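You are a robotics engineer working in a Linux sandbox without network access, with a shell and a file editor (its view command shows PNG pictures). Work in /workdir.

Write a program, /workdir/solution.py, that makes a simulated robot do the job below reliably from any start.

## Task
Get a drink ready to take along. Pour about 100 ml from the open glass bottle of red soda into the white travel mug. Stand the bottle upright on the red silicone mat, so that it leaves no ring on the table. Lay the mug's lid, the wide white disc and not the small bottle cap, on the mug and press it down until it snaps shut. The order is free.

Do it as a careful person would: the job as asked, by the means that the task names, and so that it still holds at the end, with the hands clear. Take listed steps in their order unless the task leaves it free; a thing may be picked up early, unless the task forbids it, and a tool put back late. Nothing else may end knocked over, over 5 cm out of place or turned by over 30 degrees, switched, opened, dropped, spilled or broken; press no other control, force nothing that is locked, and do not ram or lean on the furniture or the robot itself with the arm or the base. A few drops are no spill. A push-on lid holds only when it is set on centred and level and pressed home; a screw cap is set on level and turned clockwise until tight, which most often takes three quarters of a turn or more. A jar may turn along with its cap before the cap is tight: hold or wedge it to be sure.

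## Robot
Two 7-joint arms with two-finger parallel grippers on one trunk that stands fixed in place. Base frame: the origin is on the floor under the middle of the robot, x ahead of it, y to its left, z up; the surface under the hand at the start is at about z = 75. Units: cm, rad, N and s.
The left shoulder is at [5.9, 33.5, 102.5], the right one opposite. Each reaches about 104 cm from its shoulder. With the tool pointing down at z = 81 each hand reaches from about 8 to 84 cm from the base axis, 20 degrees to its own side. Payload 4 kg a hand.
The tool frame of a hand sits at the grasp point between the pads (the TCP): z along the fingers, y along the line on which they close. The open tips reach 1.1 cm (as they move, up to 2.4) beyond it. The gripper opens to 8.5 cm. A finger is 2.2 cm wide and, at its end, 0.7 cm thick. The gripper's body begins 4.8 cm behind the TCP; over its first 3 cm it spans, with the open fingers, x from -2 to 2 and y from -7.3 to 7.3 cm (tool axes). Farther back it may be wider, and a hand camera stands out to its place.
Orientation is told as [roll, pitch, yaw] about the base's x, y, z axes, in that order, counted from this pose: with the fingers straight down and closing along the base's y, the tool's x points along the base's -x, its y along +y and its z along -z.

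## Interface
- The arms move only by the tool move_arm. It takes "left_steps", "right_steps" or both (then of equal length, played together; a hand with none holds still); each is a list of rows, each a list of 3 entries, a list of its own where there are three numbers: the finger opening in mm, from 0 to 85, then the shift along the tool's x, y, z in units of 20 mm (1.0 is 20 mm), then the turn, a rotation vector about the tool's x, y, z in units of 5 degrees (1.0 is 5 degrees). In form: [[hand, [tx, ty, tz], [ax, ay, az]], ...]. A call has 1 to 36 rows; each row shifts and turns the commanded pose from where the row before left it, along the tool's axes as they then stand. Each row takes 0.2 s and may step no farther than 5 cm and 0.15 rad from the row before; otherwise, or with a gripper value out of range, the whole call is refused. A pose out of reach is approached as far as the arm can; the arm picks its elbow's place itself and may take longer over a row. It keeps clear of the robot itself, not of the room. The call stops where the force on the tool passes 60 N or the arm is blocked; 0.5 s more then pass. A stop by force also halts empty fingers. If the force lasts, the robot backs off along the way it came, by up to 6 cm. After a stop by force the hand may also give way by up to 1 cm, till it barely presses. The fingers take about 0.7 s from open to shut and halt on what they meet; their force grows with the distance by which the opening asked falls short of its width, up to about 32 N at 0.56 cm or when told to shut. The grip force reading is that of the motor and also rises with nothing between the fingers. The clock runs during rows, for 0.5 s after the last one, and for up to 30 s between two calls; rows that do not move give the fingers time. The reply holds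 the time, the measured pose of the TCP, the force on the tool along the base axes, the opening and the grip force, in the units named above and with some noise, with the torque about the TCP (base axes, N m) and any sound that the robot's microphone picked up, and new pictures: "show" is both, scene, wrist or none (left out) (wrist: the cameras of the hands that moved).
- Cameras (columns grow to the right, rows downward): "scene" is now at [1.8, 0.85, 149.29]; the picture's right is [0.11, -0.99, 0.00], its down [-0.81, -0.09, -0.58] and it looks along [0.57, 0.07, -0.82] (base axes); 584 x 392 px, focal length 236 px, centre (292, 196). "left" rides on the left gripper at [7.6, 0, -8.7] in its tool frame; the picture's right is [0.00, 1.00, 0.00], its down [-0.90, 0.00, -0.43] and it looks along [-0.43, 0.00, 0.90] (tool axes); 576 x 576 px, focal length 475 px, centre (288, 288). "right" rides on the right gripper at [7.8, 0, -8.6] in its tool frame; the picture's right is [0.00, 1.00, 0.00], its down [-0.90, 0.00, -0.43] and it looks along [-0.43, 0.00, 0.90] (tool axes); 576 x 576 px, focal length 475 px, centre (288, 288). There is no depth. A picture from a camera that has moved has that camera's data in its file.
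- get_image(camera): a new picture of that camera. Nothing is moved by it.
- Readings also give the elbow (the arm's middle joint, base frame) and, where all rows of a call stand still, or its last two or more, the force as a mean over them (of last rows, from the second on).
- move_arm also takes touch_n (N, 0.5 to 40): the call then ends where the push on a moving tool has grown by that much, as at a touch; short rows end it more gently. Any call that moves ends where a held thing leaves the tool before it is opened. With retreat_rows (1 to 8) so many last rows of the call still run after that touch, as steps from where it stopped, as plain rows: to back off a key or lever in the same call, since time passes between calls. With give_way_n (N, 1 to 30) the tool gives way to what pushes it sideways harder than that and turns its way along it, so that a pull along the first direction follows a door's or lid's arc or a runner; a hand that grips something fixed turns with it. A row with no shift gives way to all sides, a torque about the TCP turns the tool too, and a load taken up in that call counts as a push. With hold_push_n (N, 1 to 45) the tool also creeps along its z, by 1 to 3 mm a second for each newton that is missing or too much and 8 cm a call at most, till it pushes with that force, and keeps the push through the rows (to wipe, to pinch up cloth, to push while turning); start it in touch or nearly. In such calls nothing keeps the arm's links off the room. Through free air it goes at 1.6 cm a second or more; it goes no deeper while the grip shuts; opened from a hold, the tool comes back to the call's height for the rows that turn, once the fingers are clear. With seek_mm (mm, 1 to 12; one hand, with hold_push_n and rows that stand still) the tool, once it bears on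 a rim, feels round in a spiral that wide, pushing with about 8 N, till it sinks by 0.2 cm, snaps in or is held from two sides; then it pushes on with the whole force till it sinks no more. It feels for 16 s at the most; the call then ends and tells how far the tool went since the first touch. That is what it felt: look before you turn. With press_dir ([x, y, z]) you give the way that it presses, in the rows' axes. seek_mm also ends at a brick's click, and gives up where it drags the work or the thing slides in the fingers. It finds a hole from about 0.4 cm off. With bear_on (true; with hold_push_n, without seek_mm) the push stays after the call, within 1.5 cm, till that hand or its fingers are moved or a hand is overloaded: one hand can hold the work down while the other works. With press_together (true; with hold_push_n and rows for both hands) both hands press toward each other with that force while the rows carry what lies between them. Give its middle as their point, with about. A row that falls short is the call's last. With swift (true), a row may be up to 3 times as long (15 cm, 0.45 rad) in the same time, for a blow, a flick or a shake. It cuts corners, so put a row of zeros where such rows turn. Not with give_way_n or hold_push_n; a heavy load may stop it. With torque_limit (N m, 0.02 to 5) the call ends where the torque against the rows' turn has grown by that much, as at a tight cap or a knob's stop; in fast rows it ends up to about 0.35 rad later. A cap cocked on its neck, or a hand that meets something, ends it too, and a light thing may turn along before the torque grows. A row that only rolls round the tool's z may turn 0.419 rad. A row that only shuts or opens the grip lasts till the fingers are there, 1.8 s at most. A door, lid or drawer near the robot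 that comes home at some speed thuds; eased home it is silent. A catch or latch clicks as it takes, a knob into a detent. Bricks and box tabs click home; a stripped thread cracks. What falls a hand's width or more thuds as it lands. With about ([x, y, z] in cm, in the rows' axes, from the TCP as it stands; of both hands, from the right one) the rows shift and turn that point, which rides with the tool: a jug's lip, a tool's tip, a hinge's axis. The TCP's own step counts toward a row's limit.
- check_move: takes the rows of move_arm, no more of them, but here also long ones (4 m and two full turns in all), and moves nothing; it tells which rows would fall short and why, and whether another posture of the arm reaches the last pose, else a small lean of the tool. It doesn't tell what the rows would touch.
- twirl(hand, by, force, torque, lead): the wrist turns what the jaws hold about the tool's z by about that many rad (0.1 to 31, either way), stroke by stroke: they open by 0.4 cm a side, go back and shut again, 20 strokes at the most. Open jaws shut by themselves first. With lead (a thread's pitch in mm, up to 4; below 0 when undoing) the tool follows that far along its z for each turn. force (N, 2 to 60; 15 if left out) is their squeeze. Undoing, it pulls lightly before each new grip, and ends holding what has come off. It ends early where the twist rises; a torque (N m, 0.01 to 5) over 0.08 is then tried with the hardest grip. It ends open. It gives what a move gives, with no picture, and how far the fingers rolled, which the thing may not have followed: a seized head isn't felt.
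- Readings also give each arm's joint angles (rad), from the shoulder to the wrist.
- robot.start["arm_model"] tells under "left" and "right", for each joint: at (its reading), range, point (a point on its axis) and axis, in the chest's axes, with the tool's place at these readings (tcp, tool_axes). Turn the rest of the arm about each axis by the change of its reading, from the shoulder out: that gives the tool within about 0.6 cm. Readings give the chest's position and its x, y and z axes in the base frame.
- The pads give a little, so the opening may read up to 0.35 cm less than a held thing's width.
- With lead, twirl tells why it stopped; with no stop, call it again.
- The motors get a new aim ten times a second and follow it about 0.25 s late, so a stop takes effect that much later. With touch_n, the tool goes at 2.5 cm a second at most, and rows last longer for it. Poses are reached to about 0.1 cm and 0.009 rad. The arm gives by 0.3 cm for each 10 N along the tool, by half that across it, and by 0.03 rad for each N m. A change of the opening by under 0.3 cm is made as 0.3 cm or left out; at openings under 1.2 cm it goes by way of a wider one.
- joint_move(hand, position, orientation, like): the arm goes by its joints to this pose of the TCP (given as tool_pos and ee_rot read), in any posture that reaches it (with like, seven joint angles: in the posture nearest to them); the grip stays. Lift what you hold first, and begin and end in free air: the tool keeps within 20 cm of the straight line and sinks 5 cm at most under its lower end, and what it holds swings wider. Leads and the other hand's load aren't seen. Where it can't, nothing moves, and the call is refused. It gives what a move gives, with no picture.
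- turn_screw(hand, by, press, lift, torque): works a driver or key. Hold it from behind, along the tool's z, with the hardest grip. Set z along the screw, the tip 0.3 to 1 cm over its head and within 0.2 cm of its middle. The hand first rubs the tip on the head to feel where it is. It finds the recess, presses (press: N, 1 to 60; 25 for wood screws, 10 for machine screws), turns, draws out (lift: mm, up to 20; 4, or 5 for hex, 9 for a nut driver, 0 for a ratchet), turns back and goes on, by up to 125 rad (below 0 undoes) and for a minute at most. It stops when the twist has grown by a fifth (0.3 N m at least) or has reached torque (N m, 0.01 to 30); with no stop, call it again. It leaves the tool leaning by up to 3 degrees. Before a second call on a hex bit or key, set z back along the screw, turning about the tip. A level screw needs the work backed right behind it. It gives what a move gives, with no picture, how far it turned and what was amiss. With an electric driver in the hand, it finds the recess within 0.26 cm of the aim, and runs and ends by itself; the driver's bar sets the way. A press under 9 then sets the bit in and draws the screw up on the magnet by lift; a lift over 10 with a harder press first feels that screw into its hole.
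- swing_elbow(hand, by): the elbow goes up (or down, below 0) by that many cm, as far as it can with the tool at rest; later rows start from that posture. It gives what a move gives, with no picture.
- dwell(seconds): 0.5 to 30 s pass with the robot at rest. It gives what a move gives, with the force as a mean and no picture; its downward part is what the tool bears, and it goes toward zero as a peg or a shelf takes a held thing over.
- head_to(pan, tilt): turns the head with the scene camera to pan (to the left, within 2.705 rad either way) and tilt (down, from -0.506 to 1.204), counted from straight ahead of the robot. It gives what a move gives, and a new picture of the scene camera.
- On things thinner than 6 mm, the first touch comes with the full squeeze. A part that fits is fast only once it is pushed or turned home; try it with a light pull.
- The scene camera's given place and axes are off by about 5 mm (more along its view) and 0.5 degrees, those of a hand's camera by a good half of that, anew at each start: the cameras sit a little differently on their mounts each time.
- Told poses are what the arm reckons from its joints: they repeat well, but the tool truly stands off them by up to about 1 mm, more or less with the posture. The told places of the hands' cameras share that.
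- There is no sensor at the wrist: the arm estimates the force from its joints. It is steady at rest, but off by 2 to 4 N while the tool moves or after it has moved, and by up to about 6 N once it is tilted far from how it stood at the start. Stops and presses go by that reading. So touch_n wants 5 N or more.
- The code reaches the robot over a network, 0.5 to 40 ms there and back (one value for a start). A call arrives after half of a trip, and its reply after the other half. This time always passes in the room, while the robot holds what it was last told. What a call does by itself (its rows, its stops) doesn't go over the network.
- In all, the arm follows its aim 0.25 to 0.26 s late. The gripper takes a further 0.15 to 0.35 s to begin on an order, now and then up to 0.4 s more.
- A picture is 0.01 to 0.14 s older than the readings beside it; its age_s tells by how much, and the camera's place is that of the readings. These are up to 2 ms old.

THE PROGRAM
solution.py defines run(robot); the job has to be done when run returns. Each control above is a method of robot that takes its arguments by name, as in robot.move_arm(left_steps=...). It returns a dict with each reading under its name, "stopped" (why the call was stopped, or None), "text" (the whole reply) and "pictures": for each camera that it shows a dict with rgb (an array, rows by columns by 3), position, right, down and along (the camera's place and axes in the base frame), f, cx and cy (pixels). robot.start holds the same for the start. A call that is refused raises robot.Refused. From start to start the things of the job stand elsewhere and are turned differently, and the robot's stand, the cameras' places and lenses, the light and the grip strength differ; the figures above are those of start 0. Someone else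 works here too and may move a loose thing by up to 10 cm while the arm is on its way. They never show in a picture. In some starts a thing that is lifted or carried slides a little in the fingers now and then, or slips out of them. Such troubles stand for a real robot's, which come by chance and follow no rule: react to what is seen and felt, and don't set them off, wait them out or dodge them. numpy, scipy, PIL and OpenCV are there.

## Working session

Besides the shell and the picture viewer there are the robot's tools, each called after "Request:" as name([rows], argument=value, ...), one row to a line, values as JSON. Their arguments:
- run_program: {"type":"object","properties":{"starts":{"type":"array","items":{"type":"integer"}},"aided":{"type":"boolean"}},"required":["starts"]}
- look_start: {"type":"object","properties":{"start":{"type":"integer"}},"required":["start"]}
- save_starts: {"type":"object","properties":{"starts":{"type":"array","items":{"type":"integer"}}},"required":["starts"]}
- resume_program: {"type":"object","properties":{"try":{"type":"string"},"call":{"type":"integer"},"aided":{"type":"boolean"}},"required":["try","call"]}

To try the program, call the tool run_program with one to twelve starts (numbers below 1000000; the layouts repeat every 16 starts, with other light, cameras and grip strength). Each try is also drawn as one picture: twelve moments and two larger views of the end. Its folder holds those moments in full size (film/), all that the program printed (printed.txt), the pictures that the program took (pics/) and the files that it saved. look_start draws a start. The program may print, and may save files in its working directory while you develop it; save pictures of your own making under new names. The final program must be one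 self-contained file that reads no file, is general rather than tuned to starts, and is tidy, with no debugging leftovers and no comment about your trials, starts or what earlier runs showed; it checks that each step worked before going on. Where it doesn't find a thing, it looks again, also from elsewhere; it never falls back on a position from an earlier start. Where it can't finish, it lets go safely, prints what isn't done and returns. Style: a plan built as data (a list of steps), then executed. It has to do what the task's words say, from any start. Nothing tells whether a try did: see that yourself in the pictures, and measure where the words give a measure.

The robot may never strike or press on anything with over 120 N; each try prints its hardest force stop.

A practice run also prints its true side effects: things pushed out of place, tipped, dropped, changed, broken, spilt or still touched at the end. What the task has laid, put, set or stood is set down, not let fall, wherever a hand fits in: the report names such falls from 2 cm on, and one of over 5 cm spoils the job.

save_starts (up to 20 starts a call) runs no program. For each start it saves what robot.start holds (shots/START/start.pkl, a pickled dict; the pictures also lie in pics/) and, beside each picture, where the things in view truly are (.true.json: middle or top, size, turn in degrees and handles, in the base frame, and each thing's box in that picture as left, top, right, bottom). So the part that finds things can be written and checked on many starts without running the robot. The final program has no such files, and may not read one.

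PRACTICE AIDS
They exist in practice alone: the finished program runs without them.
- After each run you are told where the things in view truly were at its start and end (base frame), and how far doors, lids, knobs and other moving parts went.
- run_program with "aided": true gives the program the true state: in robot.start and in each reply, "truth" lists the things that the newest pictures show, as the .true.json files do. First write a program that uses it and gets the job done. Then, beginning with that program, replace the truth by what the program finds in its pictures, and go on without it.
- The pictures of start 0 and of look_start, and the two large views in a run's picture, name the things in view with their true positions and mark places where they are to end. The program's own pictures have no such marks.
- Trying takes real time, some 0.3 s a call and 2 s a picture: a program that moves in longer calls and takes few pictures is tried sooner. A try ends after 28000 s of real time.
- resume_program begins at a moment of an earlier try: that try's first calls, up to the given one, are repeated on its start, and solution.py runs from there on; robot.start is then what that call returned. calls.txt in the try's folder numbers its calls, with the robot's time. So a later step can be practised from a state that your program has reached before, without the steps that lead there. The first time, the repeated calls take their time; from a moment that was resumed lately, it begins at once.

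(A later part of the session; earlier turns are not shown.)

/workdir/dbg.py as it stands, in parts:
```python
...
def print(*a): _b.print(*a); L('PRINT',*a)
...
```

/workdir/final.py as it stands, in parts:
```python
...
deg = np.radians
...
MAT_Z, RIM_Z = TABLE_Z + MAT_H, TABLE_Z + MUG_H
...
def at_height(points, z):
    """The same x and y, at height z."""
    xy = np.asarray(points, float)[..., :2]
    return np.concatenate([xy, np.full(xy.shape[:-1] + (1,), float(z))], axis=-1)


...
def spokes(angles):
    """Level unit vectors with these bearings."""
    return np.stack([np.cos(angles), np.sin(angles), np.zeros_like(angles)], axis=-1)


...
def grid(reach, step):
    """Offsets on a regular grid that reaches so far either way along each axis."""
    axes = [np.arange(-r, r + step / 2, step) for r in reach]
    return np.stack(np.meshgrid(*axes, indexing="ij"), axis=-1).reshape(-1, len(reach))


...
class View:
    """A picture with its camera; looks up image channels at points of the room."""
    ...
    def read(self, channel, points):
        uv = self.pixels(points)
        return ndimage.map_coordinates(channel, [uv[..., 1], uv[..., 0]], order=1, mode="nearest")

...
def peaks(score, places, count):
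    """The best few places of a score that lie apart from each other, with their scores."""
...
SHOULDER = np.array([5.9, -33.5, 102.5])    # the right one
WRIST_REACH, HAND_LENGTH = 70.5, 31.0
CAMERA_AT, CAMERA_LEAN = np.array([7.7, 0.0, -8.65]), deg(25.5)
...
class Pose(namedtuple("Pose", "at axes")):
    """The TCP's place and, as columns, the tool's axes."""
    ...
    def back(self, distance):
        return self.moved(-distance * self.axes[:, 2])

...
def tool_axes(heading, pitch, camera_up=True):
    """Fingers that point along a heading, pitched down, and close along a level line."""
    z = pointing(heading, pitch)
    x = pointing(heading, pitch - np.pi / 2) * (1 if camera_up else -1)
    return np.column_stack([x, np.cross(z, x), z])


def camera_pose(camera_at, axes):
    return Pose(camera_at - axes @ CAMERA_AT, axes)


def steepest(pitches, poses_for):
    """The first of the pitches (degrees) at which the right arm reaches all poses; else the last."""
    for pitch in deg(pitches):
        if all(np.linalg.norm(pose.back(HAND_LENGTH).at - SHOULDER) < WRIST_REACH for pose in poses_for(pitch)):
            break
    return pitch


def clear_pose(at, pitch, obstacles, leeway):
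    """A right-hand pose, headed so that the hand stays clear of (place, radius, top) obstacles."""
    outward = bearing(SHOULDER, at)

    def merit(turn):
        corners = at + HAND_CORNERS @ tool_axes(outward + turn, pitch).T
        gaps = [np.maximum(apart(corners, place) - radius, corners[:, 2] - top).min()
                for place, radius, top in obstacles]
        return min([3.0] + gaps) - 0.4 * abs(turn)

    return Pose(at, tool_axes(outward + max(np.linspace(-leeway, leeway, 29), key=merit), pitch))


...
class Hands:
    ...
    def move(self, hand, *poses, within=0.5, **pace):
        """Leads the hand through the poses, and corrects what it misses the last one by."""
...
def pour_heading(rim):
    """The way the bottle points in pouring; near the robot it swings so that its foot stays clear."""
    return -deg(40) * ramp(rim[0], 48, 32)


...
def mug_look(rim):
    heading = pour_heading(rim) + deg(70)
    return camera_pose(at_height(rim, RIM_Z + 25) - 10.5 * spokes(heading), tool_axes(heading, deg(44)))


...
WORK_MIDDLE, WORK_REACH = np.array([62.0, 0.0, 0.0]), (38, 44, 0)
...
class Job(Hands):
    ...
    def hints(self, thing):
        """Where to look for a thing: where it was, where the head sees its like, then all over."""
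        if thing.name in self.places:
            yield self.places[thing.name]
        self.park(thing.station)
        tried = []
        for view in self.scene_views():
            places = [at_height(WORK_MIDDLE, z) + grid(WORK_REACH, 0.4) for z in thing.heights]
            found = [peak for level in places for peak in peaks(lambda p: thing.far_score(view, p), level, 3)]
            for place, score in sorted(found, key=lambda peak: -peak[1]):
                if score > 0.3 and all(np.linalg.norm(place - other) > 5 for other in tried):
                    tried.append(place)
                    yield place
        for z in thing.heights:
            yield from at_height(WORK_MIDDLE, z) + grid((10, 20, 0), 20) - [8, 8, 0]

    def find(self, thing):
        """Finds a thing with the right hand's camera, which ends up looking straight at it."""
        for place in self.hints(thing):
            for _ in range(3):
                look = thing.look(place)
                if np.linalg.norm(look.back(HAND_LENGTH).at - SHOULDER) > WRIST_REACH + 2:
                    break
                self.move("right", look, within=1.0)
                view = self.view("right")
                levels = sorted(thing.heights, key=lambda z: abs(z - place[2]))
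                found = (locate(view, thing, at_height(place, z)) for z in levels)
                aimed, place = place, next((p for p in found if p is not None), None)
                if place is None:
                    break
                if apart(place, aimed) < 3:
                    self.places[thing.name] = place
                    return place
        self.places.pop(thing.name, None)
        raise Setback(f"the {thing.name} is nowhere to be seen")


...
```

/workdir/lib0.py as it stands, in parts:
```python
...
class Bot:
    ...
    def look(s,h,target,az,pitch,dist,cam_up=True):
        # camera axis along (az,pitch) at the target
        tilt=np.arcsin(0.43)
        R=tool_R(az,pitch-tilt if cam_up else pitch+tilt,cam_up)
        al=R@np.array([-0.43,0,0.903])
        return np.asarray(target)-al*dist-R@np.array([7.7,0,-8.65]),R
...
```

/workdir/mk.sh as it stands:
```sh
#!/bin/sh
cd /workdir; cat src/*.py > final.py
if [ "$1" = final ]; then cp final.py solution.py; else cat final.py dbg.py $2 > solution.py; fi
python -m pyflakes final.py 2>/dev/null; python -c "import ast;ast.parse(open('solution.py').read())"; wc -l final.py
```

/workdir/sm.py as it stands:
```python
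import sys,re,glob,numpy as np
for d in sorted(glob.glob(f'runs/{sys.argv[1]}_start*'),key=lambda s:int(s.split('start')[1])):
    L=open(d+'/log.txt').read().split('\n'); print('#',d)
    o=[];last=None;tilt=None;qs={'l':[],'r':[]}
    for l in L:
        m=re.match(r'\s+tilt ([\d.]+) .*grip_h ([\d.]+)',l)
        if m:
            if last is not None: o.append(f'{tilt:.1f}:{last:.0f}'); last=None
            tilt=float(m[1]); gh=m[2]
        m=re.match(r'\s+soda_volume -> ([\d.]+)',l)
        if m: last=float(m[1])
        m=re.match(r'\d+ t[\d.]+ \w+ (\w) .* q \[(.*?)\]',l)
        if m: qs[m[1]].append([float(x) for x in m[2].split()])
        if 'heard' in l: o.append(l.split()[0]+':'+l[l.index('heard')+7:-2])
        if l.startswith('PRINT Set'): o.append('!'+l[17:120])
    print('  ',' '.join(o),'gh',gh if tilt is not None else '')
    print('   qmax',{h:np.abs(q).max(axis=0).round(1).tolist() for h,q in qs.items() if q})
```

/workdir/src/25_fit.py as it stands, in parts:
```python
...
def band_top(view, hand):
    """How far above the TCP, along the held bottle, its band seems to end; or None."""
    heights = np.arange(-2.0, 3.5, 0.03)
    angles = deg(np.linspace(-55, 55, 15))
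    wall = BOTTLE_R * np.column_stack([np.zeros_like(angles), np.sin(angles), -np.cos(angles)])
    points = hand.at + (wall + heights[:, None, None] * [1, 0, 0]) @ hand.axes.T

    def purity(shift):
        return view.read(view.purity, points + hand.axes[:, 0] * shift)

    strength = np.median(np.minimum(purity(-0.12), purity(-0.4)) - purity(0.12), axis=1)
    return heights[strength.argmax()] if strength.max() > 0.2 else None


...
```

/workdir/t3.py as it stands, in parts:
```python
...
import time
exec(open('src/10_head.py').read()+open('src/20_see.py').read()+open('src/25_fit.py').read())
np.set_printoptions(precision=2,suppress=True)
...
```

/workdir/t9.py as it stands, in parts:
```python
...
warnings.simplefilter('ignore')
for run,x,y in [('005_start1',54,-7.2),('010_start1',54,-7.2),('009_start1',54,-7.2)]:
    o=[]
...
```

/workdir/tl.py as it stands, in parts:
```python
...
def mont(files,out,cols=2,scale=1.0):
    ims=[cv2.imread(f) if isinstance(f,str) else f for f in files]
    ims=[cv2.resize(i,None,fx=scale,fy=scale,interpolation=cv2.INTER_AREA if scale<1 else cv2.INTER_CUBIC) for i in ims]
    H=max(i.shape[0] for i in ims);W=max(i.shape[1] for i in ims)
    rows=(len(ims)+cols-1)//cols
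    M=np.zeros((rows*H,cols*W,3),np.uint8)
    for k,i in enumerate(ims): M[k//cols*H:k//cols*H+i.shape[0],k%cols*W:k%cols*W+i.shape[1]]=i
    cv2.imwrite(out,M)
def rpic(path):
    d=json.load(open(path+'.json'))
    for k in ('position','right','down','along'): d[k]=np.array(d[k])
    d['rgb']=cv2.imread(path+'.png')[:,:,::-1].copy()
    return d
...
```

```bash
cd /workdir; python sm.py 011; grep -A8 "== watch_mug" runs/011_start10/log.txt | head -14 | cut -c1-170| sed 's/  */ /g'; echo; grep -n "band_top\|fit bottle" runs/011_start15/log.txt | head -20; ls runs/011_start15/pics/*left.png | head; grep -A12 "== watch_mug" runs/011_start4/log.txt | head -0; grep -A40 "== take_lid" runs/011_start4/log.txt | cut -c1-170| sed 's/  */ /g'
```

```text
# runs/011_start0
   85.0:28 87.8:89 88.2:97 130:snap gh 8.38
   qmax {'l': [1.2, 1.3, 0.4, 2.0, 2.3, 1.9, 1.6], 'r': [0.7, 1.1, 1.0, 1.9, 0.8, 1.6, 2.5]}
# runs/011_start4
   85.0:29 87.7:84 88.4:92 88.7:103 137:snap gh 8.47
   qmax {'l': [1.2, 1.3, 0.6, 2.2, 2.3, 1.9, 1.9], 'r': [0.8, 0.9, 0.8, 2.3, 0.8, 1.7, 2.7]}
# runs/011_start10
   !watch_mug: the right hand falls 1.5 cm short of its aim. !watch_mug: the right hand falls 1.6 cm short of its aim. !watch_mug: the right hand falls 1.5 cm short of its aim. !watch_mug: the right hand falls 1.5 cm short of its aim. !watch_mug: the right hand falls 1.3 cm short of its aim. !watch_mug: the right hand falls 1.4 cm short of its aim. gh 
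   qmax {'l': [1.2, 1.2, 0.2, 2.0, 2.3, 1.9, 0.6], 'r': [0.8, 0.6, 0.5, 2.5, 0.8, 1.7, 2.7]}
# runs/011_start15
   !pour: the bottle has slid too far in the hand. !pour: the bottle has slid too far in the hand. !pour: the bottle has slid too far in the hand. !pour: the bottle has slid too far in the hand. !pour: the bottle has slid too far in the hand. !pour: the bottle has slid too far in the hand. gh 8.50
   qmax {'l': [1.2, 1.3, 0.5, 1.8, 2.2, 1.9, 0.8], 'r': [0.6, 1.1, 0.5, 1.6, 0.8, 1.7, 2.5]}
== watch_mug
18 head_to {'pan': 0.0, 'tilt': 0.9} 
19 t72.2 move_ r 10 [28.48, -28.45, 102.15] w 8.51 F [-0.5, 0.3, -2.6] q [ 0.03 -0.54 0.5 2.53 -0.58 0.82 1.45] 
20 t73.0 move_ r 1 [28.51, -28.47, 102.18] w 8.51 F [-0.3, 0.4, -2.8] q [ 0.03 -0.54 0.5 2.53 -0.58 0.82 1.45] 
21 t73.7 move_ r 1 [28.5, -28.47, 102.18] w 8.51 F [-0.3, 0.4, -2.8] q [ 0.03 -0.54 0.5 2.53 -0.58 0.82 1.45] 
PRINT Setback in watch_mug: the right hand falls 1.5 cm short of its aim.
22 dwell {'seconds': 1.0} 
23 t77.5 move_ l 8 [37.75, 38.36, 101.98] w 8.51 F [-0.7, 1.1, 1.8] q [-1.06 0.83 -0.12 1.94 2.28 -1.75 -0.35] 
24 t78.8 joint l 0 [42.01, 46.0, 107.98] w 8.51 F [-0.1, 1.2, 2.3] q [-1.12 0.75 -0.09 1.76 2.12 -1.88 -0.57] 
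== watch_mug
25 t82.2 joint r 0 [32.98, -37.99, 116.04] w 8.51 F [0.5, 0.0, 0.0] q [-0.09 -0.09 0.09 1.58 0.01 1.66 0.53] 
26 head_to {'pan': 0.0, 'tilt': 0.9} 
27 t86.2 move_ r 10 [28.57, -28.57, 102.15] w 8.51 F [1.5, -0.2, -1.6] q [ 0.11 -0.56 0.53 2.53 -0.53 0.79 1.37] 
28 t86.9 move_ r 1 [28.58, -28.56, 102.15] w 8.51 F [1.4, -0.3, -1.6] q [ 0.11 -0.56 0.52 2.53 -0.53 0.79 1.37] 

9:    fit bottle [ 92.6 -12.   75. ] truth [92.3, -12.3, 85.6] -> [ 92.05 -12.63  75.81]
23:    fit bottle [55.6 26.2 75.4] truth [55.2, 26.0, 86.0] -> [55.46 26.03 75.2 ]
37:    fit bottle [55.46 26.43 75.4 ] truth [55.2, 26.0, 86.0] -> [55.47 26.03 75.19]
42:    band_top -> None
52:    band_top -> None
62:    fit bottle [55.67 26.23 75.4 ] truth [55.5, 26.1, 86.0] -> [55.72 26.06 75.19]
77:    fit bottle [55.72 26.46 75.4 ] truth [55.5, 26.1, 86.0] -> [55.74 26.07 75.17]
82:    band_top -> 1.6300000000000034
92:    band_top -> None
102:    fit bottle [55.94 26.27 75.4 ] truth [55.7, 26.1, 86.0] -> [55.92 25.9  75.12]
117:    fit bottle [55.92 26.5  75.4 ] truth [55.7, 26.1, 86.0] -> [55.98 25.97 75.09]
122:    band_top -> None
132:    band_top -> None
142:    fit bottle [56.18 26.37 75.4 ] truth [55.9, 26.0, 86.0] -> [56.12 26.03 75.13]
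157:    fit bottle [56.12 26.23 75.4 ] truth [55.9, 26.0, 86.0] -> [56.07 25.97 75.15]
162:    band_top -> None
172:    band_top -> None
182:    fit bottle [56.27 26.17 75.4 ] truth [56.0, 25.9, 86.0] -> [56.29 25.81 75.12]
197:    fit bottle [56.29 26.21 75.4 ] truth [56.0, 25.9, 86.0] -> [56.26 25.86 75.15]
202:    band_top -> None
runs/011_start15/pics/000_left.png
runs/011_start15/pics/023_left.png
runs/011_start15/pics/031_left.png
runs/011_start15/pics/035_left.png
runs/011_start15/pics/040_left.png
runs/011_start15/pics/050_left.png
runs/011_start15/pics/060_left.png
runs/011_start15/pics/063_left.png
runs/011_start15/pics/068_left.png
runs/011_start15/pics/078_left.png
== take_lid
111 t229.6 joint r 0 [32.96, -38.01, 116.0] w 8.53 F [2.0, 0.9, -0.4] q [-0.14 -0.1 0.04 1.59 0. 1.65 0.53] 
112 head_to {'pan': 0.0, 'tilt': 0.9} 
113 t235.5 move_ r 11 [26.08, -12.31, 101.42] w 8.53 F [0.0, 0.6, -0.6] q [ 0.15 -0.35 -0.4 2.31 -0.36 0.75 0.46] 
114 get_image {'camera': 'right'} 
 fit lid [ 41.2 -13.8 76. ] truth [37.0, -5.0, 75.5] -> [36.91 -5.09 76.9 ]
115 t237.8 move_ r 4 [34.57, -7.22, 101.42] w 8.53 F [-0.4, 1.1, -1.3] q [ 0.04 -0.05 -0.65 2.11 -0.07 0.63 0.1 ] 
116 get_image {'camera': 'right'} 
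 fit lid [48.71 -9.69 76. ] truth [37.0, -5.0, 75.5] -> [37.24 -4.97 77.07]
117 t241.1 move_ r 11 [65.18, -12.12, 100.97] w 8.53 F [0.7, 0.8, -2.2] q [-0.44 0.74 -0.79 1.44 -0.31 0.76 1.31] 
118 get_image {'camera': 'right'} 
 fit mug [68.42 -3.09 87.5 ] truth [68.4, -2.9, 81.3] -> [68.43 -2.89 87.28]
119 t244.0 move_ r 10 [37.48, -4.66, 99.99] w 8.53 F [0.9, 0.9, -0.6] q [ 0.71 0.2 -0.02 1.8 0. 0.96 0.01] 
120 t245.9 move_ r 7 [37.51, -4.74, 81.19] w 8.53 F [-0.2, 0.5, 0.3] q [ 0.71 0.53 -0.02 2.08 0.02 0.36 -0.02] 
121 get_image {'camera': 'right'} 
 fit lid [37.24 -4.97 76. ] truth [37.0, -5.0, 75.5] -> [36.85 -5.01 75.84]
122 t247.2 move_ r 3 [37.26, -4.67, 77.96] w 8.53 F [0.8, 0.6, 0.2] q [ 0.72 0.61 -0.01 2.11 0.03 0.25 -0.02] 
123 t250.3 move_ r 13 [37.26, -4.65, 76.27] w 8.53 F [0.4, 0.9, 0.6] q [ 0.72 0.65 -0.01 2.12 0.03 0.2 -0.02] {'touch_n': 8} stopped in row 13 (right hand): the forc
124 t251.1 move_ r 1 [37.27, -4.64, 76.7] w 8.53 F [0.3, 0.7, -1.4] q [ 0.72 0.64 -0.01 2.12 0.03 0.21 -0.02] 
125 t253.0 move_ r 4 [37.27, -4.63, 76.84] w 7.05 F [0.3, 0.9, 1.5] q [ 0.72 0.63 -0.01 2.12 0.03 0.22 -0.02] 
126 t255.3 move_ r 9 [37.2, -4.68, 93.43] w 7.05 F [0.3, 1.3, -0.6] q [ 0.7 0.28 -0.04 1.94 0.02 0.75 -0.01] 
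== lay_lid
127 t257.6 move_ r 9 [62.53, -5.79, 96.45] w 7.05 F [-0.4, 1.0, -0.2] q [ 0.48 0.69 0.06 1.14 -0.04 1.14 0.04] 
128 get_image {'camera': 'right'} 
 fit mug [68.23 -2.89 87.5 ] truth [68.4, -2.9, 81.3] -> [68.24 -2.89 87.46]
 fit lid [62.53 -5.79 96.25] truth [62.1, -6.0, 95.1] -> [61.93 -5.94 95.45]
129 t259.6 move_ r 5 [68.82, -2.67, 90.74] w 7.05 F [-0.8, 0.3, -0.3] q [ 0.47 0.92 0.06 0.86 -0.06 1.18 0.04] 
130 t262.3 move_ r 17 [68.84, -2.67, 89.5] w 7.05 F [-1.0, 0.8, 2.1] q [ 0.47 0.93 0.05 0.88 -0.05 1.15 0.04] {'touch_n': 8} stopped in row 11 (right hand): the forc
131 t264.2 move_ r 4 [68.84, -2.67, 89.51] w 8.53 F [-0.6, 0.9, 0.9] q [ 0.47 0.93 0.05 0.88 -0.05 1.15 0.04] 
132 t266.0 move_ r 6 [62.51, -5.77, 96.49] w 8.53 F [-0.1, 0.7, -0.3] q [ 0.47 0.69 0.05 1.13 -0.04 1.15 0.03] 
133 get_image {'camera': 'right'} 
 fit lid [68.24 -2.89 88.46] truth [68.4, -2.9, 88.1] -> [68.3 -2.86 88.5 ]
== press_lid
134 t268.5 move_ r 4 [62.52, -5.76, 96.48] w 0.0 F [-0.1, 0.8, -0.4] q [ 0.47 0.7 0.05 1.12 -0.04 1.15 0.03] 
135 t270.2 move_ r 5 [68.82, -2.57, 92.25] w 0.0 F [-0.4, 0.2, -0.3] q [ 0.47 0.92 0.05 0.81 -0.04 1.24 0.03] 
136 t272.6 move_ r 11 [68.87, -2.54, 91.24] w 0.0 F [-0.8, 1.1, 1.3] q [ 0.47 0.93 0.05 0.83 -0.04 1.21 0.03] {'touch_n': 8} stopped in row 10 (right hand): the forc
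137 t276.7 move_ r 18 [69.18, -2.34, 91.2] w 0.0 F [-7.8, -3.8, 37.9] q [ 0.47 0.92 0.05 0.87 -0.04 1.16 0.03] {'hold_push_n': 38} ['heard: snap']
138 t277.8 move_ r 3 [68.64, -2.77, 91.49] w 0.0 F [-0.3, 0.7, 0.1] q [ 0.46 0.94 0.04 0.8 -0.04 1.25 0.03] 
139 t278.9 move_ r 3 [68.83, -2.61, 95.1] w 0.0 F [-0.3, 1.1, -1.0] q [ 0.47 0.92 0.05 0.73 -0.04 1.33 0.02] 
140 t281.2 move_ r 4 [68.81, -2.59, 95.11] w 8.48 F [0.2, 1.0, -0.9] q [ 0.46 0.91 0.04 0.75 -0.04 1.31 0.02] 
== park_right
```

```bash
cd /workdir && python - <<'EOF'
from tl import *
F=[f'runs/011_start15/pics/{n}_left.png' for n in ('035','040','063','068')]+sorted(glob.glob('runs/011_start0/pics/*left.png'))[3:12:8]+sorted(glob.glob('runs/011_start4/pics/*left.png'))[3:16:12]
mont(F,'/tmp/a.png',4,0.68)
EOF
```

```text
(no output)
```

View /tmp/a.png

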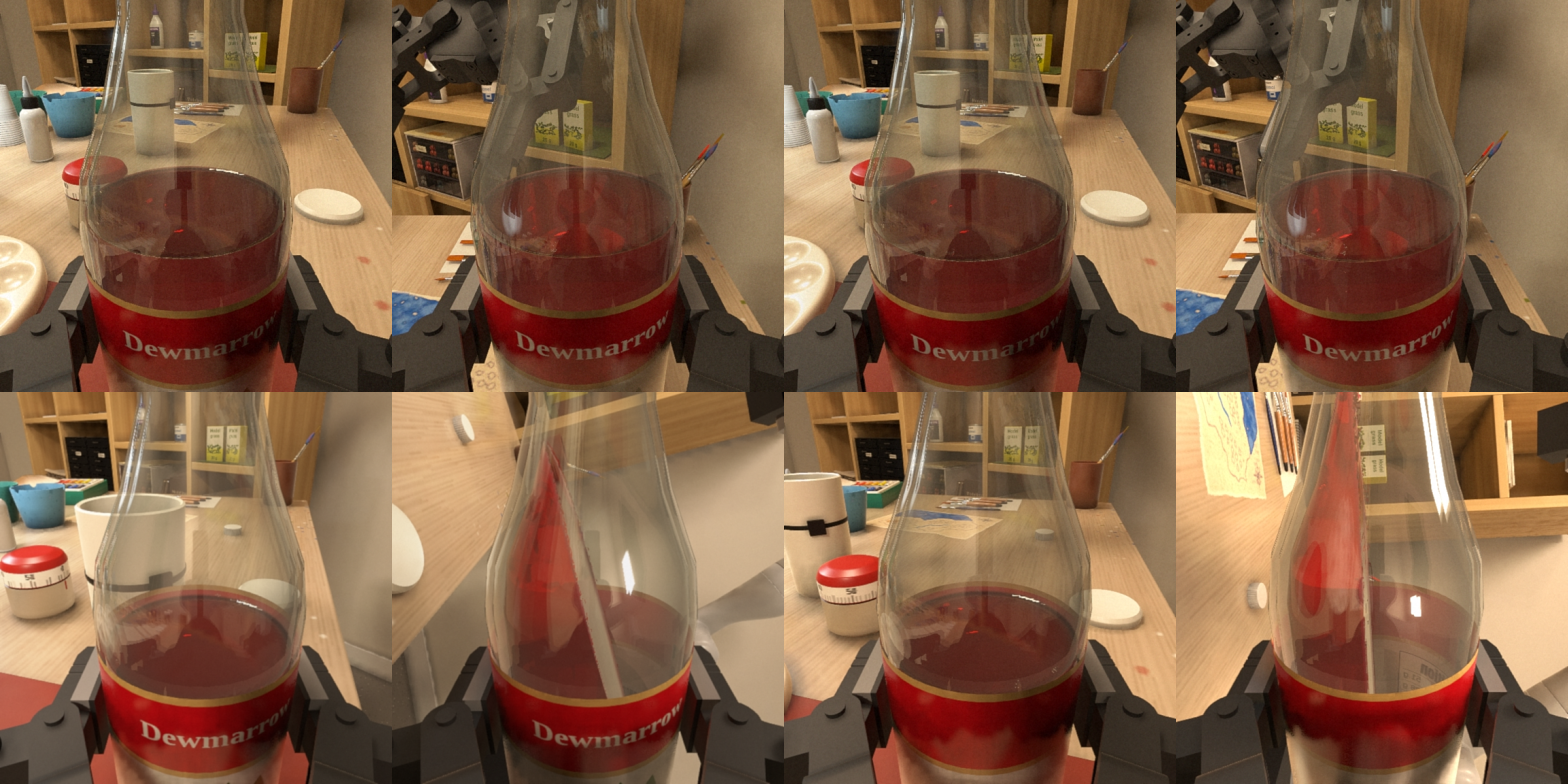

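```bash
cd /workdir && python - <<'EOF'
p='src/25_fit.py'; s=open(p).read()
s=s.replace('''    strength = np.median(np.minimum(purity(-0.12), purity(-0.4)) - purity(0.12), axis=1)
    return heights[strength.argmax()] if strength.max() > 0.2 else None''','''    red = np.minimum(purity(-0.1), purity(-0.4))
    strength = ndimage.gaussian_filter1d(ndimage.maximum_filter1d(red * (red - purity(0.1)), 11, axis=0), 3, axis=0)
    strength = np.median(strength, axis=1)
    return heights[strength.argmax()] if strength.max() > 0.08 else None''')
s=s.replace("angles = deg(np.linspace(-55, 55, 15))","angles = deg(np.linspace(-40, 40, 15))")
open(p,'w').write(s)
EOF
./mk.sh dbg; cat > t10.py <<'EOF'
from tl import *
import sys
src=open('final.py').read().replace("return heights[strength.argmax()] if strength.max() > 0.08 else None","h=heights[strength.argmax()]; return h,strength.max(),strength[np.abs(heights-h)>0.6].max()")
exec(src)
for run in ['010_start1','011_start0','011_start4','011_start15']+[f'004_start{k}' for k in (0,2,3,4,5,6)]:
    o=[]
    for f in sorted(glob.glob(f'runs/{run}/pics/*left.png'))[3:]:
        v=View(rpic(f[:-4])); ax=np.column_stack([-0.903*v.axes[1]-0.43*v.axes[2],v.axes[0],-0.43*v.axes[1]+0.903*v.axes[2]])
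        o.append('%.2f/%.2f/%.2f'%band_top(v,Pose(v.origin-ax@CAMERA_AT,ax)))
    print(run,*o[:16])
EOF
python t10.py
```

```text
959 final.py
010_start1 1.39/0.46/0.02 1.45/0.51/0.02 1.42/0.51/0.01 1.33/0.51/0.01 1.42/0.52/0.01 1.45/0.52/0.01 1.45/0.51/0.01 1.45/0.52/0.01 1.42/0.51/0.01 1.45/0.53/0.01 1.45/0.50/0.01 1.36/0.52/0.01 0.43/0.53/0.01 0.40/0.53/0.00 2.38/0.01/0.00
011_start0 1.93/0.53/0.14 1.90/0.51/0.15 1.93/0.52/0.14 1.90/0.51/0.13 1.90/0.51/0.14 1.90/0.52/0.14 1.96/0.50/0.13 1.96/0.51/0.11 1.90/0.52/0.12 1.99/0.50/0.12 1.87/0.51/0.14 1.90/0.51/0.14 1.96/0.53/0.15 2.71/0.01/0.00
011_start4 2.14/0.51/0.02 2.08/0.53/0.03 2.14/0.52/0.02 2.05/0.52/0.02 2.11/0.54/0.01 2.14/0.51/0.01 2.08/0.53/0.01 2.08/0.52/0.01 2.14/0.51/0.02 2.05/0.49/0.01 2.14/0.49/0.02 2.05/0.50/0.01 2.05/0.47/0.01 2.08/0.51/0.02 2.65/0.02/0.01
011_start15 1.90/0.45/0.10 1.90/0.51/0.10 2.56/0.01/0.01 3.28/0.01/0.01 1.87/0.46/0.07 1.84/0.51/0.06 1.54/0.01/0.01 1.60/0.01/0.01 1.60/0.46/0.11 1.66/0.49/0.06 2.65/0.01/0.01 3.25/0.02/0.01 1.93/0.44/0.10 1.90/0.47/0.10 1.33/0.01/0.01 3.19/0.02/0.01
004_start0 1.99/0.52/0.12 1.99/0.51/0.18
004_start2 1.63/0.53/0.07 1.66/0.55/0.05
004_start3 2.05/0.47/0.09 2.05/0.49/0.10
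004_start4 2.17/0.51/0.01 2.17/0.52/0.01
004_start5 2.44/0.50/0.01 2.38/0.52/0.01
004_start6 2.02/0.56/0.01 1.15/0.50/0.02
```

```bash
cd /workdir && python - <<'EOF'
p='src/25_fit.py'; s=open(p).read()
s=s.replace('''    strength = ndimage.gaussian_filter1d(ndimage.maximum_filter1d(red * (red - purity(0.1)), 11, axis=0), 3, axis=0)
    strength = np.median(strength, axis=1)
    return heights[strength.argmax()] if strength.max() > 0.08 else None''','''    edge = ndimage.maximum_filter1d(red * (red - purity(0.1)), 11, axis=0)
    strength = ndimage.gaussian_filter1d(np.median(edge, axis=1), 3)
    return heights[strength.argmax()] if strength.max() > 0.25 else None''')
open(p,'w').write(s)
p='src/30_move.py'; s=open(p).read()
s=s.replace("WRIST_REACH, HAND_LENGTH = 70.5, 31.0","WRIST_NEAR, WRIST_FAR, HAND_LENGTH = 29.0, 70.5, 31.0")
a=s.index('def steepest'); b=s.index('def clear_pose')
s=s[:a]+'''def in_reach(pose, slack=0.0):
    """Whether the right arm gets its wrist to where this pose needs it."""
    return WRIST_NEAR - slack < np.linalg.norm(pose.back(HAND_LENGTH).at - SHOULDER) < WRIST_FAR + slack


def first_in_reach(angles, poses_for):
    """The first of the angles (degrees) at which the right arm reaches all poses; else the last."""
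    return next((angle for angle in deg(angles) if all(map(in_reach, poses_for(angle)))), deg(angles[-1]))


'''+s[b:]
open(p,'w').write(s)
p='src/40_job.py'; s=open(p).read()
s=s.replace("steepest(","first_in_reach(")
s=s.replace('''    heading = pour_heading(rim) + deg(70)
    return camera_pose(at_height(rim, RIM_Z + 25) - 10.5 * spokes(heading), tool_axes(heading, deg(44)))
''','''    """From the side of the pouring bottle, steep enough to see the far edge of the mug's floor."""
    def pose(turn):
        heading = pour_heading(rim) + turn
        return camera_pose(at_height(rim, RIM_Z + 25) - 10 * spokes(heading), tool_axes(heading, deg(44)))

    return pose(first_in_reach((70, 85, 100, 115, 130, 55), lambda turn: [pose(turn).back(-2), pose(turn)]))
''')
s=s.replace('''                if np.linalg.norm(look.back(HAND_LENGTH).at - SHOULDER) > WRIST_REACH + 2:
                    break
                self.move("right", look, within=1.0)''','''                if not in_reach(look, slack=3):
                    break
                self.move("right", look, within=3.0)''')
s=s.replace('''            places = [at_height(WORK_MIDDLE, z) + grid(WORK_REACH, 0.4) for z in thing.heights]
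            found = [peak for level in places for peak in peaks(lambda p: thing.far_score(view, p), level, 3)]
            for place, score in sorted(found, key=lambda peak: -peak[1]):
                if score > 0.3 and all(np.linalg.norm(place - other) > 5 for other in tried):
                    tried.append(place)
                    yield place
''','''            for z in thing.heights:
                places = at_height(WORK_MIDDLE, z) + grid(WORK_REACH, 0.4)
                for place, score in peaks(lambda part: thing.far_score(view, part), places, 3):
                    if score > 0.3 and all(np.linalg.norm(place - other) > 5 for other in tried):
                        tried.append(place)
                        yield place
''')
s=s.replace("lambda turn: [pose(turn).back(-2), pose(turn)]","lambda turn: [pose(turn)]")
open(p,'w').write(s)
EOF
./mk.sh dbg; grep -n WRIST_REACH final.py
```

```text
965 final.py
```

Request:
run_program(starts=[10,15,3,5,6,2], aided=true)

```text
start 10: the program ran to its end; ended at 281 s after 138 calls; force stops 0; side effects: none; picture: runs/012_start10/film.png
truly, at the start (base frame, cm): cranberry soda bottle middle [62.7, -16.6, 85.6], turned 93.0 degrees; white travel mug middle [35.4, -20.9, 81.3], turned -147.0 degrees; silicone iron rest middle [45.0, 15.0, 75.2], turned 180.0 degrees; bottle cap middle [45.0, -35.0, 75.6], turned 180.0 degrees; mug lid middle [37.0, -10.0, 75.5], turned 180.0 degrees; used round brush middle [36.0, -65.1, 84.1], turned -180.0 degrees; small painted cloth middle [68.5, -41.2, 75.1], its own corners [[82.5, -35.5, 75.0], [57.9, -30.3, 75.1], [54.5, -46.9, 75.0], [79.0, -52.1, 75.0]], 100% lying open; dial middle [60.0, -2.0, 79.8], turned to 0.0 degrees (shut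 0.0, open 355.0)
truly, at the end (base frame, cm): cranberry soda bottle middle [44.2, 15.1, 86.0], turned 120.0 degrees; white travel mug middle [35.4, -20.9, 81.3], turned -147.0 degrees; silicone iron rest middle [45.0, 15.0, 75.2], turned 180.0 degrees; mug lid middle [35.4, -20.9, 88.1], turned 129.0 degrees; stoneware jar middle [40.0, 75.0, 80.2], turned 180.0 degrees; lake practice board middle [65.5, 55.0, 75.3], turned -90.0 degrees; forest practice board middle [65.5, 35.0, 75.3], turned -90.0 degrees; used round brush middle [36.0, -65.1, 84.1], turned -180.0 degrees; bottle cap middle [45.0, -35.0, 75.6], turned 180.0 degrees
truly, parts that move: dial turns from 0 (shut) to 355 (open) degrees: 0 at the start, 0 to 0 on the way, 0 at the end
The mug holds 98 ml.
The drink is ready.

start 15: the program ran to its end; ended at 293 s after 142 calls; force stops 0; side effects: none; picture: runs/012_start15/film.png
truly, at the start (base frame, cm): cranberry soda bottle middle [92.3, -12.3, 85.6], turned 168.0 degrees; white travel mug middle [73.0, -15.1, 81.3], turned -42.0 degrees; silicone iron rest middle [55.0, 25.0, 75.2], turned 180.0 degrees; mug lid middle [47.0, 0.0, 75.5], turned 180.0 degrees; dial middle [70.0, 8.0, 79.8], turned to 0.0 degrees (shut 0.0, open 355.0); kitchen timer middle [70.0, 8.0, 76.7], turned -90.0 degrees; bottle cap middle [55.0, -25.0, 75.6], turned 180.0 degrees
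truly, at the end (base frame, cm): cranberry soda bottle middle [55.4, 25.8, 86.0], turned -153.0 degrees; white travel mug middle [73.1, -15.1, 81.3], turned -42.0 degrees; silicone iron rest middle [55.0, 25.0, 75.2], turned 180.0 degrees; used round brush middle [46.0, -55.1, 84.1], turned -180.0 degrees; used flat brush middle [45.5, -56.0, 84.6], turned 180.0 degrees; used filbert brush middle [46.2, -57.0, 83.6], turned 180.0 degrees; brown brush pot middle [48.0, -56.0, 80.2], turned 180.0 degrees
truly, parts that move: dial turns from 0 (shut) to 355 (open) degrees: 0 at the start, 0 to 0 on the way, 0 at the end
The mug holds 103 ml.
The drink is ready.

start 3: the program ran to its end; ended at 280 s after 136 calls; force stops 0; side effects: none; picture: runs/012_start3/film.png
truly, at the start (base frame, cm): cranberry soda bottle middle [55.5, -6.4, 85.6], turned -169.0 degrees; white travel mug middle [41.4, -3.1, 81.3], turned -104.0 degrees; silicone iron rest middle [40.0, 30.0, 75.2], turned 180.0 degrees; bottle cap middle [72.3, 13.6, 94.5], turned 170.0 degrees; dial middle [55.0, 13.0, 79.8], turned to 0.0 degrees (shut 0.0, open 355.0); bottle cap middle [40.0, -20.0, 75.6], turned 180.0 degrees; kitchen timer middle [55.0, 13.0, 76.7], turned -90.0 degrees; mug lid middle [32.0, 5.0, 75.5], turned 180.0 degrees; spare palette middle [60.5, 28.5, 75.8], turned 180.0 degrees
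truly, at the end (base frame, cm): cranberry soda bottle middle [38.6, 30.4, 86.0], turned -147.0 degrees; white travel mug middle [41.4, -3.0, 81.3], turned -105.0 degrees; silicone iron rest middle [40.0, 30.0, 75.2], turned 180.0 degrees; used round brush middle [31.0, -50.1, 84.1], turned -180.0 degrees; used flat brush middle [30.5, -51.0, 84.6], turned 180.0 degrees; used filbert brush middle [31.2, -52.0, 83.6], turned 180.0 degrees; forest practice board middle [60.5, 50.0, 75.3], turned -90.0 degrees; brown brush pot middle [33.0, -51.0, 80.2], turned 180.0 degrees; spare palette middle [60.5, 28.5, 75.8], turned 180.0 degrees; bottle cap middle [40.0, -20.0, 75.6], turned 180.0 degrees; lake practice board middle [60.5, 70.0, 75.3], turned -90.0 degrees
truly, parts that move: dial turns from 0 (shut) to 355 (open) degrees: 0 at the start, 0 to 0 on the way, 0 at the end
The mug holds 99 ml.
The drink is ready.

start 5: the program ran to its end; ended at 277 s after 134 calls; force stops 0; side effects: none; picture: runs/012_start5/film.png
truly, at the start (base frame, cm): cranberry soda bottle middle [75.5, -10.9, 85.6], turned -131.0 degrees; white travel mug middle [53.8, -13.0, 81.3], turned 101.0 degrees; silicone iron rest middle [50.0, 15.0, 75.2], turned 180.0 degrees; mug lid middle [42.0, -10.0, 75.5], turned 180.0 degrees; bottle cap middle [50.0, -35.0, 75.6], turned 180.0 degrees
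truly, at the end (base frame, cm): cranberry soda bottle middle [50.3, 14.7, 86.0], turned -99.0 degrees; white travel mug middle [53.9, -12.9, 81.3], turned 101.0 degrees; silicone iron rest middle [50.0, 15.0, 75.2], turned 180.0 degrees; stoneware jar middle [45.0, 75.0, 80.2], turned 180.0 degrees; used round brush middle [41.0, -65.1, 84.1], turned -180.0 degrees; mug lid middle [53.9, -12.9, 88.1], turned 170.0 degrees; bottle cap middle [50.0, -35.0, 75.6], turned 180.0 degrees; lake practice board middle [70.5, 55.0, 75.3], turned -90.0 degrees; forest practice board middle [70.5, 35.0, 75.3], turned -90.0 degrees
truly, parts that move: dial turns from 0 (shut) to 355 (open) degrees: 0 at the start, 0 to 0 on the way, 0 at the end
The mug holds 100 ml.
The drink is ready.

start 6: the program ran to its end; ended at 288 s after 148 calls; force stops 0; side effects: none; picture: runs/012_start6/film.png
truly, at the start (base frame, cm): cranberry soda bottle middle [70.7, -9.9, 85.6], turned -135.0 degrees; white travel mug middle [42.7, 5.0, 81.3], turned 108.0 degrees; silicone iron rest middle [45.0, 20.0, 75.2], turned 180.0 degrees; used round brush middle [36.0, -60.1, 84.1], turned -180.0 degrees; used flat brush middle [35.5, -61.0, 84.6], turned 180.0 degrees; used filbert brush middle [36.2, -62.0, 83.6], turned 180.0 degrees; brown brush pot middle [38.0, -61.0, 80.2], turned 180.0 degrees
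truly, at the end (base frame, cm): cranberry soda bottle middle [44.4, 20.2, 86.0], turned -96.0 degrees; white travel mug middle [42.7, 5.0, 81.3], turned 108.0 degrees; silicone iron rest middle [45.0, 20.0, 75.2], turned 180.0 degrees; used round brush middle [36.0, -60.1, 84.1], turned -180.0 degrees; used flat brush middle [35.5, -61.0, 84.6], turned 180.0 degrees; forest practice board middle [65.5, 40.0, 75.3], turned -90.0 degrees; used filbert brush middle [36.2, -62.0, 83.6], turned 180.0 degrees; lake practice board middle [65.5, 60.0, 75.3], turned -90.0 degrees; bottle cap middle [45.0, -30.0, 75.6], turned 180.0 degrees; brown brush pot middle [38.0, -61.0, 80.2], turned 180.0 degrees; stoneware jar middle [40.0, 80.0, 80.2], turned 180.0 degrees
truly, parts that move: dial turns from 0 (shut) to 355 (open) degrees: 0 at the start, 0 to 0 on the way, 0 at the end
Setback in take_neck: the right hand was stopped in row 5 (right hand): the held thing left the tool; the commanded pose is now the measured one.
The mug holds 97 ml.
The drink is ready.

start 2: the program ran to its end; ended at 268 s after 129 calls; force stops 0; side effects: none; picture: runs/012_start2/film.png
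truly, at the start (base frame, cm): cranberry soda bottle middle [64.1, -26.6, 85.6], turned -168.0 degrees; white travel mug middle [48.3, -25.0, 81.3], turned -32.0 degrees; silicone iron rest middle [45.0, 15.0, 75.2], turned 180.0 degrees; bottle cap middle [45.0, -35.0, 75.6], turned -180.0 degrees; mug lid middle [37.0, -10.0, 75.5], turned 180.0 degrees; dial middle [60.0, -2.0, 79.8], turned to 0.0 degrees (shut 0.0, open 355.0); used round brush middle [36.0, -65.1, 84.1], turned -180.0 degrees; kitchen timer middle [60.0, -2.0, 76.7], turned -90.0 degrees; bottle cap middle [77.3, -1.4, 94.5], turned 170.0 degrees
truly, at the end (base frame, cm): cranberry soda bottle middle [44.1, 14.6, 86.0], turned -123.0 degrees; white travel mug middle [48.4, -25.0, 81.3], turned -32.0 degrees; silicone iron rest middle [45.0, 15.0, 75.2], turned 180.0 degrees; mug lid middle [48.4, -25.0, 88.1], turned 154.0 degrees; stoneware jar middle [40.0, 75.0, 80.2], turned -180.0 degrees; lake practice board middle [65.5, 55.0, 75.3], turned -90.0 degrees; forest practice board middle [65.5, 35.0, 75.3], turned -90.0 degrees; used round brush middle [36.0, -65.1, 84.1], turned -180.0 degrees; bottle cap middle [45.0, -35.0, 75.6], turned -180.0 degrees
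truly, parts that move: dial turns from 0 (shut) to 355 (open) degrees: 0 at the start, 0 to 0 on the way, 0 at the end
The mug holds 99 ml.
The drink is ready.
```

```bash
cd /workdir; python sm.py 012; sed -n 1,16p runs/012_start6/log.txt | cut -c1-200 | sed 's/  */ /g'; grep -h "fit lid\|fit mug" runs/012_start*/log.txt | tail -0; for s in 10 15 3 5 6 2; do grep -A22 "== lay_lid" runs/012_start$s/log.txt | grep "fit\|touch_n\|hold_push" | cut -c1-100| sed 's/  */ /g'; echo; done
```

```text
# runs/012_start2
   82.0:0 85.0:80 85.8:91 86.1:99 123:snap gh 8.47
   qmax {'l': [1.2, 1.6, 1.1, 2.3, 2.3, 1.9, 0.7], 'r': [1.0, 0.7, 0.6, 2.2, 0.9, 1.6, 2.7]}
# runs/012_start3
   82.0:0 85.0:66 86.3:89 86.8:99 130:snap gh 8.47
   qmax {'l': [1.4, 1.3, 0.6, 2.2, 2.5, 2.0, 1.4], 'r': [1.0, 0.8, 0.6, 2.3, 1.1, 1.6, 2.7]}
# runs/012_start5
   85.0:54 86.8:80 87.5:100 128:snap gh 8.62
   qmax {'l': [1.2, 1.3, 0.8, 2.1, 2.2, 1.9, 1.3], 'r': [0.7, 0.8, 0.4, 2.1, 1.0, 1.6, 2.6]}
# runs/012_start6
   !take_neck: the right hand was stopped in row 5 (right hand): the held thing left the tool; the commande 85.0:39 87.3:86 87.9:97 142:snap gh 8.68
   qmax {'l': [1.2, 1.3, 0.5, 2.3, 2.3, 1.9, 1.4], 'r': [0.9, 0.7, 0.5, 2.3, 1.4, 1.6, 2.7]}
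# runs/012_start10
   85.0:53 86.8:84 87.4:98 127:snap gh 8.77
   qmax {'l': [1.2, 1.4, 0.7, 2.2, 2.3, 1.9, 1.6], 'r': [1.1, 0.7, 1.5, 2.3, 0.8, 1.7, 2.7]}
# runs/012_start15
   82.0:39 84.3:93 84.7:88 85.2:96 85.5:103 131:snap gh 8.53
   qmax {'l': [1.2, 1.3, 0.5, 1.8, 2.2, 1.8, 2.0], 'r': [0.6, 1.1, 1.0, 1.8, 0.7, 1.6, 2.5]}
== choose_spot
1 t12.0 joint l 0 [42.04, 46.01, 107.97] w 8.51 F [-0.8, 1.2, 1.9] q [-1.15 0.75 -0.14 1.76 2.13 -1.85 -0.57] 
2 t13.8 joint r 0 [32.98, -38.0, 115.99] w 8.51 F [0.0, -1.4, 0.9] q [-0.12 -0.1 0.06 1.58 0. 1.65 -2.44] 
3 head_to {'pan': 0.0, 'tilt': 0.9} 
== take_neck
4 head_to {'pan': 0.0, 'tilt': 0.9} 
5 t20.9 move_ r 13 [59.88, -18.37, 101.55] w 8.51 F [0.3, 1.1, 1.5] q [-0.03 0.33 -0.14 1.76 -0.52 0.61 -2.17] 
6 get_image {'camera': 'right'} 
 fit bottle [70.6 -9.6 75. ] truth [70.7, -9.9, 85.6] -> [ 70.2 -10.04 75.34]
7 t23.8 move_ r 11 [70.22, -10.05, 94.88] w 8.51 F [-0.9, 1.1, 2.1] q [ 0.31 0.74 0.07 1.15 -0.24 0.95 -2.6 ] 
8 t25.9 move_ r 4 [70.2, -10.06, 95.0] w 2.79 F [0.9, -0.6, 1.0] q [ 0.31 0.73 0.07 1.15 -0.24 0.94 -2.6 ] 
9 t27.4 move_ r 9 [69.65, -10.22, 103.21] w 0.0 F [1.0, 1.2, 0.5] q [ 0.32 0.68 0.09 0.98 -0.23 1.17 -2.64] stopped in row 5 (right hand): the held thing left the tool; the commanded pose is now 
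PRINT Setback in take_neck: the right hand was stopped in row 5 (right hand): the held thing left the tool; the commanded pose is now the measured one.
10 dwell {'seconds': 1.0} 
11 t31.3 move_ r 4 [69.65, -10.21, 103.21] w 8.51 F [0.9, 1.3, 0.7] q [ 0.32 0.68 0.09 0.98 -0.23 1.17 -2.64] 
== choose_spot
 fit mug [ 35.36 -20.98 87.5 ] truth [35.4, -20.9, 81.3] -> [ 35.36 -21.02 87.18]
 fit lid [ 30.88 -22.83 96.27] truth [30.8, -22.9, 95.3] -> [ 30.8 -22.87 95.45]
126 t258.9 move_ r 17 [35.47, -20.92, 89.3] w 7.1 F [2.2, 0.6, 1.6] q [ 0.92 0.28 0.65 2.16 -0.24
 fit lid [ 35.36 -21.02 88.18] truth [35.4, -21.0, 88.1] -> [ 35.39 -21. 88.25]
132 t268.5 move_ r 12 [35.35, -21.01, 91.03] w 0.0 F [1.4, -0.6, -0.2] q [ 0.92 0.23 0.64 2.13 -0
133 t272.6 move_ r 18 [35.44, -20.97, 91.02] w 0.0 F [-5.2, -3.8, 40.0] q [ 0.91 0.24 0.64 2.13 -

 fit mug [ 73.04 -14.92 87.5 ] truth [73.0, -15.1, 81.3] -> [ 73. -15.17 88.17]
 fit lid [ 66.8 -17.21 96.22] truth [66.3, -17.4, 95.1] -> [ 66.26 -17.4 96.1 ]
130 t269.3 move_ r 17 [73.5, -14.94, 89.51] w 7.07 F [1.8, 1.4, 2.4] q [ 0.16 0.96 -0.27 0.86 0.2
 fit lid [ 73. -15.17 89.17] truth [73.1, -15.1, 88.1] -> [ 73.05 -15.15 89.21]
136 t279.6 move_ r 12 [73.75, -14.98, 91.23] w 0.0 F [2.2, 0.0, 1.9] q [ 0.17 0.95 -0.26 0.81 0.2
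137 t283.7 move_ r 18 [74.09, -14.86, 91.29] w 0.0 F [-7.0, -1.3, 38.3] q [ 0.17 0.94 -0.26 0.84 

 fit mug [41.1 -3.71 87.5 ] truth [41.4, -3.1, 81.3] -> [41.2 -3.56 87.63]
 fit lid [37.63 -6.74 96.33] truth [38.0, -6.4, 95.7] -> [37.85 -6.92 96.29]
124 t258.6 move_ r 17 [40.99, -3.3, 89.12] w 6.98 F [0.5, -1.6, -0.1] q [ 0.75 0.52 0.07 1.71 -0.
 fit lid [41.2 -3.56 88.63] truth [41.4, -3.0, 88.1] -> [41.16 -3.47 88.7 ]
130 t268.1 move_ r 12 [41.24, -3.52, 91.03] w 0.0 F [-1.9, -1.4, 1.5] q [ 0.73 0.49 0.06 1.67 -0.
131 t272.3 move_ r 18 [41.29, -3.48, 91.01] w 0.0 F [-7.8, -6.4, 37.6] q [ 0.73 0.49 0.06 1.68 -0

 fit mug [ 53.65 -13.07 87.5 ] truth [53.8, -13.0, 81.3] -> [ 53.51 -13.15 87.28]
 fit lid [ 49.16 -15.09 96.23] truth [49.5, -14.9, 95.3] -> [ 49.15 -15.11 95.45]
122 t255.0 move_ r 17 [53.56, -13.13, 89.32] w 7.08 F [-0.2, 0.6, 0.0] q [ 0.5 0.63 0.17 1.49 -0
 fit lid [ 53.51 -13.15 88.28] truth [53.9, -13.0, 88.1] -> [ 53.58 -13.07 88.3 ]
128 t265.2 move_ r 12 [53.55, -13.19, 91.05] w 0.0 F [-0.2, -0.5, -0.3] q [ 0.49 0.61 0.16 1.47 -
129 t269.3 move_ r 18 [53.65, -13.11, 91.05] w 0.0 F [-9.1, -4.7, 38.5] q [ 0.49 0.61 0.15 1.47 -

 fit mug [43.16 5.04 87.5 ] truth [42.7, 5.0, 81.3] -> [43.29 4.94 87.98]
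 fit lid [39.65 0.98 96.35] truth [39.3, 0.7, 95.4] -> [39.96 0.61 96.33]
136 t265.8 move_ r 17 [43.05, 5.33, 89.32] w 7.05 F [1.2, -0.4, 4.2] q [ 0.73 0.67 -0.12 1.41 0.0
 fit lid [43.29 4.94 88.98] truth [42.7, 5.0, 88.1] -> [43.28 4.97 89.1 ]
142 t275.1 move_ r 11 [43.34, 4.94, 91.06] w 0.0 F [0.5, 0.1, 3.1] q [ 0.71 0.65 -0.13 1.39 0.09 
143 t279.2 move_ r 18 [43.41, 5.02, 91.05] w 0.0 F [-4.2, -5.9, 38.1] q [ 0.71 0.65 -0.13 1.39 0.

 fit mug [ 48.11 -25.05 87.5 ] truth [48.3, -25.0, 81.3] -> [ 48.14 -25.02 87.53]
 fit lid [ 43.23 -26.06 96.27] truth [43.4, -26.0, 95.4] -> [ 43.21 -26.05 95.81]
117 t245.9 move_ r 17 [48.19, -25.01, 89.26] w 7.07 F [0.0, -0.1, 1.8] q [ 0.58 0.5 0.57 1.82 -0
 fit lid [ 48.14 -25.02 88.53] truth [48.3, -25.0, 88.1] -> [ 48.16 -25.02 88.58]
123 t255.4 move_ r 12 [48.2, -25.07, 91.05] w 0.0 F [1.4, -2.2, 2.1] q [ 0.59 0.47 0.58 1.79 -0.3
124 t259.6 move_ r 18 [48.27, -25.07, 91.01] w 0.0 F [-5.6, -3.4, 37.5] q [ 0.59 0.47 0.58 1.79 -
```

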